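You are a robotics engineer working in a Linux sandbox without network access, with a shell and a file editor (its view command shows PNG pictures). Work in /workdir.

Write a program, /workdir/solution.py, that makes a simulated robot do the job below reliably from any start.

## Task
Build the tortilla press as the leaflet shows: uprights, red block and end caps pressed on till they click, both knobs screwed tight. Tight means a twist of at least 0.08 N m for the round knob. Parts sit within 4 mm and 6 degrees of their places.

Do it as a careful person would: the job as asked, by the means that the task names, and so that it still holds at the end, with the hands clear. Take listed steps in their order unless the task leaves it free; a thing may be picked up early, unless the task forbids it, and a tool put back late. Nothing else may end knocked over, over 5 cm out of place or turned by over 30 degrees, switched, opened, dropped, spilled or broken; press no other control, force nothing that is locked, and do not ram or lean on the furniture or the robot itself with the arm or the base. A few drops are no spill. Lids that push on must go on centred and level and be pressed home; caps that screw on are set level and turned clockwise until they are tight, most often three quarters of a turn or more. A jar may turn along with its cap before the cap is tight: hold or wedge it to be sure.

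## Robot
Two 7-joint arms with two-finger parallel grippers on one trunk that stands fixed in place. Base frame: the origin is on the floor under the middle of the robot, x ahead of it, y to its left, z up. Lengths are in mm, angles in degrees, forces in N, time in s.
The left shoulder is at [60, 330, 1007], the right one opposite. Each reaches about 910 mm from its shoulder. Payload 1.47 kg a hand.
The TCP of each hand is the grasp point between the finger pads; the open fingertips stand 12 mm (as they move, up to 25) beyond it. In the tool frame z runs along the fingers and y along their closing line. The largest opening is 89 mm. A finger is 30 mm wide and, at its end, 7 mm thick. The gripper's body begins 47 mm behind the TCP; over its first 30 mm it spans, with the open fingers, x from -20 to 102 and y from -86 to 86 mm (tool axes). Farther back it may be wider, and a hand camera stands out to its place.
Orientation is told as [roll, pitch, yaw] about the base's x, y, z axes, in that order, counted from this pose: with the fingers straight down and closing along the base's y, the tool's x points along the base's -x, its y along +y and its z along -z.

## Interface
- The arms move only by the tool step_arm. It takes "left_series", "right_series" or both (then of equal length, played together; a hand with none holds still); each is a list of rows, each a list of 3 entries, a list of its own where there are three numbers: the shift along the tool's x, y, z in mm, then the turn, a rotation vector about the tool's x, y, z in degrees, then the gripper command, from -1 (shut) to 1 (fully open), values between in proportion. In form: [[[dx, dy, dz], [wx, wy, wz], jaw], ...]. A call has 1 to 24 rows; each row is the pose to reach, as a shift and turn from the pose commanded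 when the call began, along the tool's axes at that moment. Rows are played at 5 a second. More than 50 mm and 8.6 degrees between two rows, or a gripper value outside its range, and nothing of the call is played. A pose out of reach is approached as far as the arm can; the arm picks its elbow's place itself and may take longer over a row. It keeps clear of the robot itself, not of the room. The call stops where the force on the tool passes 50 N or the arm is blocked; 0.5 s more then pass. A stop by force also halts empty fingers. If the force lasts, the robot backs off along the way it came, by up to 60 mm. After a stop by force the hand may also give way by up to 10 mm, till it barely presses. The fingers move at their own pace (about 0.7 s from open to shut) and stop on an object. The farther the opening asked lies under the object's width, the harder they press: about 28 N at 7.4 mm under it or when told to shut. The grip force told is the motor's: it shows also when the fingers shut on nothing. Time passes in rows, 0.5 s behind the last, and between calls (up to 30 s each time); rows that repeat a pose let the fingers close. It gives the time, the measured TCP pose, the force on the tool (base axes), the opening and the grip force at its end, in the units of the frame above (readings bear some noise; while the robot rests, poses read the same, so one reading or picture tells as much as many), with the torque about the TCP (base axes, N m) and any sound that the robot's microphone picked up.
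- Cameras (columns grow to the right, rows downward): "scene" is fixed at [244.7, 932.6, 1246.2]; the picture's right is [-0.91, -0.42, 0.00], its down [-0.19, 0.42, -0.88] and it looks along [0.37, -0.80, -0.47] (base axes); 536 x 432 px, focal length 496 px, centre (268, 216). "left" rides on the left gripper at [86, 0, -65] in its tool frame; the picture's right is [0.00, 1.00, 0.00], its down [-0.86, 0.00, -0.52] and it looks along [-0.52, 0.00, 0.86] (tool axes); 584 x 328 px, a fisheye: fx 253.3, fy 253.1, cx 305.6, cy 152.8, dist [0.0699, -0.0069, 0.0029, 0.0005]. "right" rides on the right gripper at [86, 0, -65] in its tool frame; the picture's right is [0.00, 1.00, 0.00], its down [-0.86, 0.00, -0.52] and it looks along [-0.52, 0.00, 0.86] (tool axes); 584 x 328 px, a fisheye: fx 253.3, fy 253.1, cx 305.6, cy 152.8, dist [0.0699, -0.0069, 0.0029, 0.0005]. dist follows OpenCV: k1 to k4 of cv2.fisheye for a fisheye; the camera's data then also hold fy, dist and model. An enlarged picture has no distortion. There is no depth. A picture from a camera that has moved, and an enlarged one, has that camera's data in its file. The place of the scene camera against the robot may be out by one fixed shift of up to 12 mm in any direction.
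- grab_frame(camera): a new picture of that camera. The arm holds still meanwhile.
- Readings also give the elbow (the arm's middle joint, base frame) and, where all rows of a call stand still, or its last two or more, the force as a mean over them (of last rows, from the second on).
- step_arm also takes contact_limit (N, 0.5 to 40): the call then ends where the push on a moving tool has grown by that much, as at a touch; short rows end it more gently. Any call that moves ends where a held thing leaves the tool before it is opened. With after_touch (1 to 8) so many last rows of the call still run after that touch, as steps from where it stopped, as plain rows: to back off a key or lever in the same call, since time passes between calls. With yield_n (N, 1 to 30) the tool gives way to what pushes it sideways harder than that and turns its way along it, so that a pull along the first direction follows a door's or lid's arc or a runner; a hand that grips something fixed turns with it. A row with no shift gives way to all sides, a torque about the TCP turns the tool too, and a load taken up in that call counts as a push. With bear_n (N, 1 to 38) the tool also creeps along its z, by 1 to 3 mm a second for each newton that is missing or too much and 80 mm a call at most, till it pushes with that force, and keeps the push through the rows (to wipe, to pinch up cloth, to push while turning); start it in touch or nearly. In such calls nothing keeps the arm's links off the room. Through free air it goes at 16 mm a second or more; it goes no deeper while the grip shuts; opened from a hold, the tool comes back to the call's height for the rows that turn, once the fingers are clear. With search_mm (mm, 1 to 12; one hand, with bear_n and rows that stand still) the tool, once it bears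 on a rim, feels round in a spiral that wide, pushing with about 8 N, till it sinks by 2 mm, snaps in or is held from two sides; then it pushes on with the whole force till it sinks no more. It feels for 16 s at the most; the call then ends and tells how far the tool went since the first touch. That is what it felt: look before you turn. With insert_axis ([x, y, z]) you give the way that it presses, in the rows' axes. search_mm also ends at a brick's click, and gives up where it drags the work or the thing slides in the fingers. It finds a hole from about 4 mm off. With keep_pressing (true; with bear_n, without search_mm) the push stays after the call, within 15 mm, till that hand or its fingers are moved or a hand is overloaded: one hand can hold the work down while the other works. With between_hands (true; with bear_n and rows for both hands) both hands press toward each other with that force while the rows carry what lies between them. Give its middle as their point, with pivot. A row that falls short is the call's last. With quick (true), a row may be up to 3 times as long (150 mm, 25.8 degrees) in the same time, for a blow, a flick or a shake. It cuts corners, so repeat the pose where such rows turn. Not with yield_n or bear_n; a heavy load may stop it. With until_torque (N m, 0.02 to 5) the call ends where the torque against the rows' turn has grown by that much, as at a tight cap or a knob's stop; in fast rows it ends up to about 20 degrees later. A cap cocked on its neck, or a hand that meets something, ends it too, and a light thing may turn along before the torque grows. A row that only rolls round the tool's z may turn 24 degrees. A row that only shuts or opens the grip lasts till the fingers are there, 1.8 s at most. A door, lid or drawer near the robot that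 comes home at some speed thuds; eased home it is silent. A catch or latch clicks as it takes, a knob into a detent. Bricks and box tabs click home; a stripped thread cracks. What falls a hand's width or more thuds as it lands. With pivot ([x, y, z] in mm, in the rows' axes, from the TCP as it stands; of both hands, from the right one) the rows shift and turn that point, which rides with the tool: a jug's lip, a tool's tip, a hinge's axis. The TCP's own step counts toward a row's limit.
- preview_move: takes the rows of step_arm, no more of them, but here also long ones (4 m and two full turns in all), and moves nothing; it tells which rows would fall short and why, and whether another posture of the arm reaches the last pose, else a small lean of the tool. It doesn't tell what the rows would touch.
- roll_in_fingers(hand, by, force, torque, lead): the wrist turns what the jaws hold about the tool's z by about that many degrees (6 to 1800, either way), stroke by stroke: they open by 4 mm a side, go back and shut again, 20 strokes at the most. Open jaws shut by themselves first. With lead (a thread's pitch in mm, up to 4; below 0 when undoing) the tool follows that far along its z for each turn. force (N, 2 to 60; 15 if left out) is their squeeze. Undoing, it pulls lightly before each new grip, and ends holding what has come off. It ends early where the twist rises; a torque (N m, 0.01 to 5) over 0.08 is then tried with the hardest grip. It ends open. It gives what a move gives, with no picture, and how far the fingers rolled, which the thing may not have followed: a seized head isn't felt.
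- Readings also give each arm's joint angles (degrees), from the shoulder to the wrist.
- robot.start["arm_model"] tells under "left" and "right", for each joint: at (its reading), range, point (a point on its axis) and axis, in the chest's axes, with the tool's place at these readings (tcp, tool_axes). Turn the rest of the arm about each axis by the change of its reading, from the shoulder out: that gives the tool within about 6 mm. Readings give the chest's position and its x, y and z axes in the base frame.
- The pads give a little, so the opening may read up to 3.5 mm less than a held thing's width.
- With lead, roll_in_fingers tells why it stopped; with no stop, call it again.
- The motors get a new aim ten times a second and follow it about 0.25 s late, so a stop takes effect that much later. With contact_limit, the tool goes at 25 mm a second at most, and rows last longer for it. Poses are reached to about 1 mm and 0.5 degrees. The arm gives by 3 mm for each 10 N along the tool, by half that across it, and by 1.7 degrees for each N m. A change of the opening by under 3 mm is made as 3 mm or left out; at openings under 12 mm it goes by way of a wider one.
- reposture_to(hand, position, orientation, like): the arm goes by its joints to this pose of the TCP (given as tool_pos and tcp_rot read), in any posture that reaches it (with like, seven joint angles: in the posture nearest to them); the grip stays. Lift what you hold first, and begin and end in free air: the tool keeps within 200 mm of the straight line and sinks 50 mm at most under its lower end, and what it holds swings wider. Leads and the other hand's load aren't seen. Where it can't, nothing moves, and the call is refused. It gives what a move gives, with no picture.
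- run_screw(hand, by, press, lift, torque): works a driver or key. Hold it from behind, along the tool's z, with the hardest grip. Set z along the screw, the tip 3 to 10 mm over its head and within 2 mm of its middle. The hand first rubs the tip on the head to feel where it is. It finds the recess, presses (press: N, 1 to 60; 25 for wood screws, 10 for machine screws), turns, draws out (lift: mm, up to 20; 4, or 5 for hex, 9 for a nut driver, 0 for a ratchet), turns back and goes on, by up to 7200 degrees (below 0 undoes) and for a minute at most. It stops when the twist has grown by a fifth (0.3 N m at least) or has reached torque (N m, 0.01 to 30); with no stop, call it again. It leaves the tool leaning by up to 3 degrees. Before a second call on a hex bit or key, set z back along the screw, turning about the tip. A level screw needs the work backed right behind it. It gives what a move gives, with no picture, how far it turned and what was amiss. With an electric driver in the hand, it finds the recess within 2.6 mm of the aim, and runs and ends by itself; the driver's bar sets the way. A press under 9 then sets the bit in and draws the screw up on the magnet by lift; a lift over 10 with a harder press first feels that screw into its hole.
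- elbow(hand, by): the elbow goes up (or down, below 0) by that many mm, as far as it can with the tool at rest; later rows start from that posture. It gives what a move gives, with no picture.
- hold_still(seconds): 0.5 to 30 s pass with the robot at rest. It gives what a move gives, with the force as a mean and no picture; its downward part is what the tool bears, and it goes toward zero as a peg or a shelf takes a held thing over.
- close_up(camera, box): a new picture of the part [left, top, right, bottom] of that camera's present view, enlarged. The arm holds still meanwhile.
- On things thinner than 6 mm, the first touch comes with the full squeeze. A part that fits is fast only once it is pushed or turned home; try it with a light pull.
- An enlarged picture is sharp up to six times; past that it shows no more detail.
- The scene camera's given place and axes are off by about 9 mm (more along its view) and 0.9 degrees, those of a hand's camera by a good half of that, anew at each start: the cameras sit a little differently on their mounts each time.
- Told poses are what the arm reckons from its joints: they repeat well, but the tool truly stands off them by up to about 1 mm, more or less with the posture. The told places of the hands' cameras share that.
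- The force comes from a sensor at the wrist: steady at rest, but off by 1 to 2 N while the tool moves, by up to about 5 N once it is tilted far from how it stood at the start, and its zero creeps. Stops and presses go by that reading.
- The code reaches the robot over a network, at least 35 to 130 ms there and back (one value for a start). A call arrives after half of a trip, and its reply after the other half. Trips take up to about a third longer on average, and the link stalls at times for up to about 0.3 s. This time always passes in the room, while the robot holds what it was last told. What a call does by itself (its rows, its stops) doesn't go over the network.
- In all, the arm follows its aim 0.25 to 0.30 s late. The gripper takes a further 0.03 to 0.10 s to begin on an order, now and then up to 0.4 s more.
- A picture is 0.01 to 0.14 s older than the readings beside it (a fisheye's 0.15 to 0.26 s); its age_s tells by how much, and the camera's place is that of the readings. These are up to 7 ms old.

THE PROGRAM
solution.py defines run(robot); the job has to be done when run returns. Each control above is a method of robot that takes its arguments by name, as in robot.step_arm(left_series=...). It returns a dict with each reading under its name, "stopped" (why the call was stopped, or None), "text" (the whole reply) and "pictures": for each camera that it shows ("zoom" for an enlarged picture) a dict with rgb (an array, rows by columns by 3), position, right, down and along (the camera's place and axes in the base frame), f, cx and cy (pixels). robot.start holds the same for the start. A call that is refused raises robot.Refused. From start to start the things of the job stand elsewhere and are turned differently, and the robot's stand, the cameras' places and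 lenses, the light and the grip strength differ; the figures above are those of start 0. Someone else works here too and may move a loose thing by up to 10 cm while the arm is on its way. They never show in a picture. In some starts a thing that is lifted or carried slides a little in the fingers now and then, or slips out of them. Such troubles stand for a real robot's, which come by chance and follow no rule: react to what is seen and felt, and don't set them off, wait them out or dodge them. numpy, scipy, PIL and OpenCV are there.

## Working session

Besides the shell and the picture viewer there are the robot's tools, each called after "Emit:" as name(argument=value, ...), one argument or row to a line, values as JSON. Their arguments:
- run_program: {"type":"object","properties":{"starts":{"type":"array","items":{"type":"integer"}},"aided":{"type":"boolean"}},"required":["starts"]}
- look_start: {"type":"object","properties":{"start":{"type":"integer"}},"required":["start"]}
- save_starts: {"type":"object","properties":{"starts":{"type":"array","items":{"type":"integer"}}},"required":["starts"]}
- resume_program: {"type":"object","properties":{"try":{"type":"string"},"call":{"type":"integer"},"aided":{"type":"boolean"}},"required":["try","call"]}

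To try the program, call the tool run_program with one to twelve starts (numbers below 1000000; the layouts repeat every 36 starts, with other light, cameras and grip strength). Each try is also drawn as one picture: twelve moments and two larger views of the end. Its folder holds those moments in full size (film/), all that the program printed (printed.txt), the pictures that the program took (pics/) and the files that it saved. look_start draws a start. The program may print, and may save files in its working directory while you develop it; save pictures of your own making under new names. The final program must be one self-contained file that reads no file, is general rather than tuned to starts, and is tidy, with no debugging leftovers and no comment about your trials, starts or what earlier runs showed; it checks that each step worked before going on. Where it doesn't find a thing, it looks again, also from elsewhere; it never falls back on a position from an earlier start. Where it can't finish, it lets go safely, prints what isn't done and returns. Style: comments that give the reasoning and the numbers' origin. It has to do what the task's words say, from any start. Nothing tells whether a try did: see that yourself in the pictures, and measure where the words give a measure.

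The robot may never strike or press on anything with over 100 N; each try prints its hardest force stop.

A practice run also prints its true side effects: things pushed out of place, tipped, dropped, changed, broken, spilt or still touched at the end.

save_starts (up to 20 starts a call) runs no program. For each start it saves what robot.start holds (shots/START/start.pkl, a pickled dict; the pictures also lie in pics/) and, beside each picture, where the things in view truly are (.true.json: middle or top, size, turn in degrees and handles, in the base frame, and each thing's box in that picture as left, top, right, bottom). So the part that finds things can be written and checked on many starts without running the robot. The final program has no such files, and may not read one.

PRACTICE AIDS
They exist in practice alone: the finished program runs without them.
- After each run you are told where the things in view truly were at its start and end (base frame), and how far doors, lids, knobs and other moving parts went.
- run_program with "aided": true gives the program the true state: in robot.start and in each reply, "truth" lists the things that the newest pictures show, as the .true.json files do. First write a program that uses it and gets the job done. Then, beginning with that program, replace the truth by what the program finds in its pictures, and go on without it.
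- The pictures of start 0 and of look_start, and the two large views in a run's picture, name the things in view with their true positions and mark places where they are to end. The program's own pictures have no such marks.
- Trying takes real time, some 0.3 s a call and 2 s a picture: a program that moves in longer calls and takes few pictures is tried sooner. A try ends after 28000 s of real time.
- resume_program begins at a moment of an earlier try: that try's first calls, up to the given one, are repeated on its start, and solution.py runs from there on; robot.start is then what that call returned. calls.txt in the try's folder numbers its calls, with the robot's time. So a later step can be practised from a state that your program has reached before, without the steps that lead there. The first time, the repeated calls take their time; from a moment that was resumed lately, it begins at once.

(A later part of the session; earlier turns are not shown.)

```bash
cd /workdir && wc -l src/* dev/* && ls
```

```text
     93 src/a_geom.py
    125 src/b_shape.py
    229 src/c_parts.py
    214 src/d_vision.py
    222 src/e_arm.py
    157 src/f_bench.py
    190 src/g_plan.py
    242 src/h_find.py
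    509 src/i_hands.py
     95 src/j_base.py
    194 src/k_job.py
     16 dev/build.py
    117 dev/debug.py
      7 dev/ed.py
   9230 dev/leaf0.png
   7829 dev/leaf1.png
      3 dev/lg
     33 dev/lib.py
     50 dev/lib0.py
     19 dev/m1.py
     59 dev/m2.py
     23 dev/m3.py
     12 dev/m4.py
     18 dev/m5.py
     74 dev/measure.py
     16 dev/mont.py
     11 dev/st.py
     12 dev/t_base.py
     28 dev/t_col.py
     23 dev/t_find.py
     25 dev/t_plan.py
     10 dev/truth.py
     22 dev/x1.py
     18 dev/x2.py
     13 dev/x3.py
      6 dev/x4.py
  19944 total
dev
pics
runs
shots
solution.py
src
start0
```

```bash
cd /workdir && cat src/a_geom.py src/b_shape.py src/c_parts.py
```

```text
import contextlib
import copy
import functools
import itertools

import cv2
import numpy as np
from scipy.linalg import block_diag
from scipy.optimize import least_squares
from scipy.spatial.transform import Rotation

# ----------------------------------------------------------------------------
# Poses: 4 x 4 matrices, lengths in mm, angles in degrees
# ----------------------------------------------------------------------------
X, Y, Z = AXES = np.eye(3)


def vec(*values):
    return np.array(values, float)


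def unit(v):
    return v / np.maximum(np.linalg.norm(v, axis=-1, keepdims=True), 1e-9)


def turn(axis, degrees):
    return Rotation.from_rotvec(np.asarray(axis, float) * degrees, degrees=True).as_matrix()


def pose(position=(0, 0, 0), rotation=None):
    T = np.eye(4)
    T[:3, 3] = position
    if rotation is not None:
        T[:3, :3] = rotation
    return T


def inv(T):
    return pose(-T[:3, :3].T @ T[:3, 3], T[:3, :3].T)


def apply(T, points):
    return np.asarray(points, float) @ T[:3, :3].T + T[:3, 3]


def apply_each(stack, points):
    """The points under each pose of a stack."""
    return np.asarray(points, float) @ stack[:, :3, :3].transpose(0, 2, 1) + stack[:, None, :3, 3]


def shifted(T, offset):
    """T moved by an offset that is given in the outer frame."""
    return pose(offset) @ T


def nudged(T, step):
    """T moved by step[:3] and turned about its own origin by step[3:], in the outer axes."""
    return pose(T[:3, 3] + step[:3], turn(step[3:], 1) @ T[:3, :3])


def rotvec(R):
    return Rotation.from_matrix(R).as_rotvec(degrees=True)


def difference(A, B):
    """The step that nudges B into A."""
    return np.r_[A[:3, 3] - B[:3, 3], rotvec(A[:3, :3] @ B[:3, :3].T)]


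def gap(A, B):
    """Distance and angle between two poses."""
    step = difference(A, B)
    return np.linalg.norm(step[:3]), np.linalg.norm(step[3:])


def angle(a, b):
    return np.degrees(np.arccos(np.clip(unit(a) @ unit(b), -1, 1)))


def heading(v):
    return np.degrees(np.arctan2(v[1], v[0]))


def wrap(degrees):
    return (degrees + 180) % 360 - 180


def aligning(a, b):
    """The smallest rotation that takes direction a to direction b."""
    axis = np.cross(a, b)
    if np.linalg.norm(axis) < 1e-6:
        axis = np.cross(a, X if abs(unit(a)[0]) < 0.9 else Y)
    return turn(unit(axis), angle(a, b))


# ----------------------------------------------------------------------------
# Shapes: boxes and rods, with the edges and colours that a camera can see of them
# ----------------------------------------------------------------------------
PLAIN, HOLE, METAL = range(3)   # kinds of edge
COLOURS = ("wood", "yellow", "brown", "red", "black", "pale", "steel", "hole", "gaudy", "tinted")
FLAT = 1e-3                     # length of the second normal of an edge that has no second face


class Shape:
    """A rigid thing. Each edge sample is a short piece of a rounded edge: a point on the axis
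    of the rounding, the edge's direction, both faces' normals, the radius, a weight and a kind.
    Each spot is a surface point with its colour, a weight and its normal."""

    def __init__(self, name, spacing=4.0):
        self.name, self.spacing = name, spacing
        self.boxes, self.rods, self.samples, self.spots = [], [], [], []

    def line(self, a, b, n1, n2, rounding=0.0, weight=1.0, kind=PLAIN):
        length = np.linalg.norm(b - a)
        margin = min(0.25, (1.5 + rounding) / length)
        for s in np.linspace(margin, 1 - margin, max(2, int(length / self.spacing))):
            point = a + s * (b - a) - rounding * (n1 + n2)
            self.samples.append(np.r_[point, unit(b - a), n1, n2, rounding, weight, kind])

    def ring(self, centre, normal, radius, side=1.0, rounding=0.0, weight=1.0, kind=PLAIN):
        """The rim of a rod's end. A mere mark on a face has no side face, told by side = FLAT;
        a hole's rim has side = -FLAT, which points to its dark side."""
        u = unit(np.cross(normal, X if abs(normal[0]) < 0.9 else Y))
        for a in np.linspace(0, 360, max(14, int(6.3 * radius / self.spacing)), endpoint=False):
            out = turn(normal, a) @ u
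            point = centre + radius * out - rounding * (normal + side * out)
            self.samples.append(np.r_[point, np.cross(normal, out), normal, side * out, rounding, weight, kind])

    def hole(self, centre, normal, radius, weight=1.0):
        self.ring(centre, normal, radius, -FLAT, weight=weight, kind=HOLE)
        self.spot("hole", centre, normal, 4)

    def spot(self, colour, point, normal, weight=1.0):
        self.spots.append(np.r_[point, COLOURS.index(colour), weight, normal])

    def box(self, low, high, rounding=0.0, weight=1.0, colour=None):
        low, high = vec(*low), vec(*high)
        self.boxes.append((low, high))
        for k in range(3):
            i, j = (k + 1) % 3, (k + 2) % 3
            for si, sj in itertools.product((-1, 1), repeat=2) if weight else ():
                a = low.copy()
                a[i], a[j] = (low, high)[si > 0][i], (low, high)[sj > 0][j]
                self.line(a, a + AXES[k] * (high - low), si * AXES[i], sj * AXES[j], rounding, weight)
            for side, u, v in itertools.product((0, 1), (0.25, 0.75), (0.25, 0.75)) if colour else ():
                share = side * AXES[k] + u * AXES[i] + v * AXES[j]
                self.spot(colour, low + share * (high - low), (2 * side - 1) * AXES[k])

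    def rod(self, x, y, z0, z1, radius, weight=1.0, kind=PLAIN, colour=None):
        """A cylinder along z. Its two outlines are samples with no normals, one for each side."""
        self.rods.append((vec(x, y, (z0 + z1) / 2), radius, (z1 - z0) / 2))
        for z in np.linspace(z0 + 1.5, z1 - 1.5, max(3, int((z1 - z0) / self.spacing))):
            for side in (-1, 1):
                self.samples.append(np.r_[x, y, z, side * Z, np.zeros(6), radius, weight, kind])
        for share, a in itertools.product((0.3, 0.7), range(0, 360, 45)) if colour else ():
            out = turn(Z, a) @ X
            self.spot(colour, vec(x, y, z0 + share * (z1 - z0)) + radius * out, out)

    def done(self):
        self.samples = np.array(self.samples).reshape(-1, 15)
        self.spots = np.array(self.spots).reshape(-1, 8)
        corners = [low + vec(*share) * (high - low) for low, high in self.boxes
                   for share in itertools.product((0, 1), repeat=3)]
        corners += [centre + turn(Z, a) @ vec(radius, 0, side * half) for centre, radius, half in self.rods
                    for a in range(0, 360, 30) for side in (-1, 1)]
        self.corners = np.array(corners)
        self.core = np.array([low + share * (high - low) for low, high in self.boxes for share in (0.3, 0.5, 0.7)]
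                             + [centre for centre, _, _ in self.rods])
        self.middle = (self.corners.min(0) + self.corners.max(0)) / 2
        self.radius = np.linalg.norm(self.corners - self.middle, axis=1).max()
        return self

    def distance(self, points):
        """Signed distance from the surface, below 0 inside."""
        offsets = [np.abs(points - (low + high) / 2) - (high - low) / 2 for low, high in self.boxes]
        for centre, radius, half in self.rods:
            d = points - centre
            offsets.append(np.stack([np.hypot(d[..., 0], d[..., 1]) - radius, np.abs(d[..., 2]) - half], -1))
        return np.min([np.linalg.norm(np.maximum(q, 0), axis=-1) + np.minimum(q.max(-1), 0) for q in offsets], 0)

    def hides(self, points, eye, grow):
        """Which points have some of the shape, grown by so many mm, between them and the eye."""
        ray = eye - points
        ray = np.where(np.abs(ray) < 1e-9, 1e-9, ray)
        hidden = np.zeros(len(points), bool)
        for low, high in self.boxes:
            t0, t1 = (low - grow - points) / ray, (high + grow - points) / ray
            hidden |= np.maximum(np.minimum(t0, t1).max(1), 0) < np.minimum(np.maximum(t0, t1).min(1), 1)
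        for centre, radius, half in self.rods:
            d = points - centre
            a = (ray[:, :2] ** 2).sum(1)
            nearest = -(d[:, :2] * ray[:, :2]).sum(1) / a
            square = nearest ** 2 - ((d[:, :2] ** 2).sum(1) - (radius + grow) ** 2) / a
            chord = np.sqrt(np.maximum(square, 0))
            t0, t1 = (-half - grow - d[:, 2]) / ray[:, 2], (half + grow - d[:, 2]) / ray[:, 2]
            enter = np.maximum(np.maximum(nearest - chord, np.minimum(t0, t1)), 0)
            hidden |= (square > 0) & (enter < np.minimum(np.minimum(nearest + chord, np.maximum(t0, t1)), 1))
        return hidden

    def seen_spots(self, eye):
        facing = (self.spots[:, 5:] * unit(eye - self.spots[:, :3])).sum(1) > 0.3
        return self.spots[facing & ~self.hides(self.spots[:, :3], eye, -0.9)]

    def edges(self, eye):
        """The edge samples that an eye sees: points, directions, weights, kinds and second normals."""
        s = self.samples
        axis, along, n1, n2, radius = s[:, :3], s[:, 3:6], s[:, 6:9], s[:, 9:12], s[:, 12:13]
        sight = unit(eye - axis)
        f1, f2 = (n1 * sight).sum(1), (n2 * sight).sum(1)
        outward = unit(np.cross(along, sight))
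        outward *= np.where(((n1 + n2) * outward).sum(1) < 0, -1, 1)[:, None]
        crease = (f1 > 0.05) & (f2 > 0.05)
        points = axis + radius * np.where(crease[:, None], unit(n1 + n2), outward)
        # Between two faces of one colour an edge is faint and its highlight wanders.
        weight = s[:, 13] * np.where(crease, 0.4, 1.0)
        seen = (~n1.any(1) | (np.maximum(f1, f2) > 0.15)) & ~self.hides(points, eye, -0.9)
        seen &= np.abs((along * sight).sum(1)) < 0.95
        return points[seen], along[seen], weight[seen], s[seen, 14], n2[seen]


# ----------------------------------------------------------------------------
# The kit. All sizes were measured on enlarged pictures of the parts.
# The press frame lies in the middle of the base's top, x toward the tall posts.
# As the leaflet shows, the pins go in along +y, from the side of the plate's stud.
# ----------------------------------------------------------------------------
BASE_HEIGHT = 34.0
MORTISE_DEPTH = 22.0
HINGE_X = 105.0                 # the cheeks stand at -105, the posts at +105
CHEEK_Y, POST_Y = 32.0, 25.0    # middles of the mortises
PLATE_HINGE_Z, LEVER_HINGE_Z = 27.2, 71.2


def kit_part(shape, colour, symmetry, rests, holds, grams, perches=()):
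    """symmetry: how many turns about z leave it the same. rests: its directions that can point up
    while it lies safely; perches: those in which it may be found, but is not to be set down.
    holds: (closing axis, width, points to grip about) for the fingers."""
    shape.colour, shape.rests, shape.perches, shape.holds, shape.grams = colour, rests, perches, holds, grams
    shape.twins = [pose(rotation=turn(Z, 360 * k / symmetry)) for k in range(symmetry)]
    return shape.done()


def make_base():
    s = Shape("base", 5)
    s.box((-140, -85, -BASE_HEIGHT), (140, 85, 0), weight=0.6)
    for x, y in ((-HINGE_X, CHEEK_Y), (-HINGE_X, -CHEEK_Y), (HINGE_X, POST_Y), (HINGE_X, -POST_Y)):
        for side in (-1, 1):
            s.line(vec(x - 18.4, y + side * 9.4, 0), vec(x + 18.4, y + side * 9.4, 0), Z, -side * FLAT * Y, 0, 2, HOLE)
            s.line(vec(x + side * 18.4, y - 9.4, 0), vec(x + side * 18.4, y + 9.4, 0), Z, -side * FLAT * X, 0, 2, HOLE)
    s.ring(vec(0, 0, 0.2), Z, 68, FLAT)
    for a in range(0, 360, 30):
        s.spot("pale", turn(Z, a) @ vec(55, 0, 0), Z)
    return kit_part(s, "wood", 1, [Z], [], 1000)


def make_upright(name, length, hole_z):
    """Origin in the middle; the hole is at the +z end and runs along y."""
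    s = Shape(name, 3)
    s.box((-18, -9, -length / 2), (18, 9, length / 2), 1.0, colour="brown")
    for side in (-1, 1):
        s.hole(vec(0, side * 9, hole_z + MORTISE_DEPTH - length / 2), side * Y, 5.9)
    # Held 45 mm or more over its foot, it can go 10 mm into the mortise with the fingers clear.
    points = [vec(0, 0, z - length / 2) for z in np.arange(length - 12, 20, -11)]
    perches = [Z, -Z, turn(Z, 30) @ Y, turn(Z, -30) @ Y]     # on end, or propped on the edge of a board
    return kit_part(s, "brown", 2, [Y, X], [(X, 36, points), (Y, 18, points)], 0.42 * length, perches)


def add_stud(s, x, y, z):
    s.rod(x, y, z, z + 11, 3, kind=METAL, colour="steel")
    s.ring(vec(x, y, z + 11), Z, 3, rounding=0.6, kind=METAL)
    s.spot("steel", vec(x, y, z + 11), Z, 6)


def make_plate():
    """Origin in the middle of the underside; the rib's tongue points along -x."""
    s = Shape("plate", 5)
    s.box((-75, -75, 0), (75, 75, 14), 0.5, colour="wood")
    s.box((-120, -22, 14), (60, 22, 38), 0.7, colour="wood")
    s.hole(vec(-15, 0, 38), Z, 5.4, 2)
    for side in (-1, 1):
        s.hole(vec(-HINGE_X, side * 22, PLATE_HINGE_Z), side * Y, 5.7)
    add_stud(s, 45, -53, 14)
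    # Slab and rib together balance at x = -11.
    return kit_part(s, "wood", 1, [Z], [(Y, 44, [vec(-11, 0, 26)])], 300)


def make_lever():
    """Origin in the middle of the bar; the hole is at the +x end."""
    s = Shape("lever", 5)
    s.box((-127.5, -15, -13), (127.5, 15, 13), 1.0, colour="wood")
    for side in (-1, 1):
        s.hole(vec(112.5, side * 15, 0), side * Y, 5.9)
    add_stud(s, -110.3, 0, 13)
    points = [vec(x, 0, 0) for x in (0, -20, 20)]
    return kit_part(s, "wood", 1, [Z], [(Y, 30, points), (Z, 26, points)], 120, [Y, -Y])


def make_block():
    """Origin at the root of its peg. It can balance on the peg, or tip over it to one side."""
    s = Shape("block", 3)
    s.box((-28, -16, 0), (28, 16, 20), 1.0, colour="red")
    s.rod(0, 0, -13, 0, 5, 0.5)
    perches = [Z, turn(X, -48) @ Z, turn(Y, 29) @ Z]
    holds = [(Y, 32, [vec(x, 0, 10) for x in (0, -14, 14)]), (X, 56, [vec(0, 0, 10)])]
    return kit_part(s, "red", 2, [-Z, Y, X], holds, 25, perches)


def make_pin(name, length):
    """Origin under the head; the shaft runs along +z."""
    s = Shape(name, 2.5)
    s.box((-10, -10, -16), (10, 10, 0), 1.5, colour="black")
    s.rod(0, 0, 0, length, 5, kind=METAL, colour="steel")
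    s.ring(vec(0, 0, length), Z, 5, rounding=1, weight=2, kind=METAL)
    points = [vec(0, 0, z) for z in (-10, -14, -18, -22)]
    return kit_part(s, "black", 4, [X], [(X, 20, points)], 60)


def make_cap():
    """Origin at the mouth of its bore; the body lies along +z."""
    s = Shape("cap", 2)
    s.box((-10, -10, 0), (10, 10, 18), 1.0, colour="red")
    s.hole(vec(0, 0, 0), -Z, 5.5)
    points = [vec(0, 0, z) for z in (10, 14, 18, 22)]
    return kit_part(s, "red", 4, [X, Z, -Z], [(X, 20, points)], 8)


def make_knob():
    """Origin at the mouth of its thread. On its side it leans on head and foot, 17 degrees off level."""
    s = Shape("knob", 2)
    s.rod(0, 0, 0, 15, 9, colour="brown")
    s.rod(0, 0, 19, 30, 15, colour="brown")
    s.rods[-1] = (vec(0, 0, 24.5), 15, 7.5)     # the solid head includes its cone and its rounded top
    s.ring(vec(0, 0, 0), -Z, 9)
    s.ring(vec(0, 0, 19), -Z, 15)
    s.ring(vec(0, 0, 32), Z, 15, rounding=3)
    s.hole(vec(0, 0, 0), -Z, 3.3, 0.5)
    s.spot("brown", vec(0, 0, 32), Z, 4)
    return kit_part(s, "brown", 24, [Z, -Z, turn(X, -73) @ Z], [(X, 30, [vec(0, 0, 25)])], 10)


def make_board(name, fittings):
    """A 330 x 240 mm tray, origin in the middle of its top, with its low frames and rests."""
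    s = Shape(name, 8)
    s.box((-165, -120, -10), (165, 120, 0), 1.0)
    for x, y in itertools.product(np.linspace(-150, 150, 7), np.linspace(-105, 105, 5)):
        s.spot("yellow", vec(x, y, 0), Z)
    for x, y, length, width, height in fittings:
        s.box((x - length / 2, y - width / 2, 0), (x + length / 2, y + width / 2, height), weight=2)
    return kit_part(s, "yellow", 1, [Z], [], 0)


def make_leaflet():
    """An A3 card that leans back by 27 degrees; z runs up along it from the middle of its lower edge."""
    s = Shape("leaflet", 12)
    s.box((0, -210, 0), (3, 210, 297), weight=0)
    s.line(vec(0, -210, 0), vec(0, 210, 0), -X, -Z)
    for side in (-1, 1):    # only its lower part is in the pictures that look down on the table
        s.line(vec(0, side * 210, 0), vec(0, side * 210, 110), -X, side * Y, weight=2)
    for y in np.linspace(-200, 200, 11):
        s.spot("pale", vec(0, y, 5), -X)
        s.spot("pale", vec(0, y, 14), -X)
        s.spot("tinted", vec(-12, y, -6), -X, 2)    # the table before it
    return kit_part(s, "pale", 1, [turn(Y, -27) @ Z], [], 0)


def make_clutter():
    """A column of space over a spot where gloves or a cloth lie; they are about 100 mm high."""
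    s = Shape("clutter")
    s.box((-20, -20, 0), (20, 20, 100), weight=0)
    return kit_part(s, "gaudy", 1, [Z], [], 0)


LEAFLET, CLUTTER = make_leaflet(), make_clutter()
BASE, PLATE, LEVER, BLOCK, CAP, KNOB = make_base(), make_plate(), make_lever(), make_block(), make_cap(), make_knob()
CHEEK = make_upright("cheek", 68, PLATE_HINGE_Z)
POST = make_upright("post", 112, LEVER_HINGE_Z)
LONG_PIN, SHORT_PIN = make_pin("long pin", 94), make_pin("short pin", 80)
PLATE_BOARD = make_board("plate board", [(-125, 5, 28, 45, 10), (-125, 75, 28, 45, 10), (90, -87, 56, 32, 16)])
LEVER_BOARD = make_board("lever board", [(130, 88, 28, 45, 10), (130, 19, 28, 45, 10),
                                         (27, 88, 7, 28, 5), (26, 34, 7, 28, 5)])

KIT = {PLATE: 1, LEVER: 1, LONG_PIN: 1, SHORT_PIN: 1, POST: 2, CHEEK: 2, BLOCK: 1, KNOB: 2, CAP: 2}    # largest first

# Where each part belongs, in the press frame.
ALONG_PIN = turn(X, -90)
SEATS = {CHEEK: [pose((-HINGE_X, y, 34 - MORTISE_DEPTH)) for y in (CHEEK_Y, -CHEEK_Y)],
         POST: [pose((HINGE_X, y, 56 - MORTISE_DEPTH)) for y in (POST_Y, -POST_Y)],
         PLATE: [pose()],
         LONG_PIN: [pose((-HINGE_X, -CHEEK_Y - 9, PLATE_HINGE_Z), ALONG_PIN)],
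         BLOCK: [pose((-15, 0, 38))],
         LEVER: [pose((HINGE_X - 112.5, 0, LEVER_HINGE_Z))],
         SHORT_PIN: [pose((HINGE_X, -POST_Y - 9, LEVER_HINGE_Z), ALONG_PIN)],
         CAP: [pose((HINGE_X, POST_Y + 9, LEVER_HINGE_Z), ALONG_PIN), pose((-HINGE_X, CHEEK_Y + 9, PLATE_HINGE_Z), ALONG_PIN)],
         KNOB: [pose((HINGE_X - 112.5 - 110.3, 0, LEVER_HINGE_Z + 13)), pose((45, -53, 14))]}
HINGES = {PLATE: vec(-HINGE_X, 0, PLATE_HINGE_Z), LEVER: vec(112.5, 0, 0)}     # in their own frames
# How far from its seat each part begins to enter; the pins do so by their length.
ENTRY = {CHEEK: MORTISE_DEPTH, POST: MORTISE_DEPTH, PLATE: 32, LEVER: 32, BLOCK: 13, CAP: 12, KNOB: 11}


# ----------------------------------------------------------------------------
# The hand, in the tool frame, measured on pictures from the other hand
# ----------------------------------------------------------------------------
CAMERA_MOUNT = pose((86, 0, -65), np.array([Y, unit(vec(-0.855, 0, -0.519)), unit(vec(-0.519, 0, 0.855))]).T)
FULL_OPENING = 88.8


def tip_reach(opening):
    """How far the fingertips stand beyond the TCP: they swing on 55 mm links."""
    return np.sqrt(55 ** 2 - (opening / 2 - 8.9) ** 2) - 30


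def knuckle(opening):
    """(y, z) of the outer corner of a finger's linkage."""
    table = (0, 22, 53, 89)
    return np.interp(opening, table, (52, 63, 76, 87)), np.interp(opening, table, (-37, -43, -52, -68))


def hand_shape(opening, whole=False):
    """The parts of the hand that stand in its own camera's view; or the whole of it, with camera and wrist."""
    s, half, tip = Shape("hand"), opening / 2, tip_reach(opening)
    for side in (-1, 1):
        for x, y0, y1, z0, z1 in ((15, 0, 7, -40, 0), (8, 7, 13, -45, -7), (14, 3, 20, -75, -39), (12, 15, 45, -75, -48)):
            low, high = sorted((side * (half + y0), side * (half + y1)))
            s.box((-x, low, tip + z0), (x, high, tip + z1), weight=0)
    s.box((-25, -55, -150), (28, 55, -46), weight=0)
    if whole:
        s.box((70, -18, -95), (110, 18, -52), weight=0)
        s.box((-55, -20, -150), (80, 20, -88), weight=0)
        s.box((-42, -42, -330), (42, 42, -150), weight=0)
    return s.done()


def hand_balls(opening):
    """The hand as balls: x, y, z, radius, and the share of a safety margin that each needs.
    The pads are known best and have to come closest."""
    half, tip = opening / 2, tip_reach(opening)
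    corner_y, corner_z = knuckle(opening)
    finger = [(x, half + 3.5, tip - z, 3.5, 0) for x in (-11.5, -4, 4, 11.5) for z in (3.5, 11, 19, 27, 36)]
    finger += [(0, half + 6.5, tip - z, 6.5, 0.1) for z in (13, 22, 31, 40)]
    finger += [(x, half + y, tip - z, 7.5, 0.2) for x in (-6, 6) for y, z in ((12, 46), (21, 53), (29, 60))]
    finger += [(0, corner_y - 8, corner_z - 2, 9, 0.4), (0, (corner_y + half + 21) / 2, (corner_z + tip - 62) / 2, 9, 0.4)]
    balls = finger + [(x, -y, z, r, share) for x, y, z, r, share in finger]
    balls += [(x, y, -59, 13, 0.4) for x in (-8, 15) for y in (-40, -20, 0, 20, 40)]
    balls += [(0, y, z, r, 1) for y in (-25, 0, 25) for z, r in ((-85, 30), (-120, 36))]
    balls += [(-43, 0, z, 20, 1) for z in (-112, -138)]
    balls += [(90, 0, -72, 21, 0.6), (68, 0, -94, 11, 1), (50, 0, -108, 11, 1)]
    balls += [(0, 0, z, 43, 1) for z in (-160, -195, -230, -260)]
    return np.array(balls)
```

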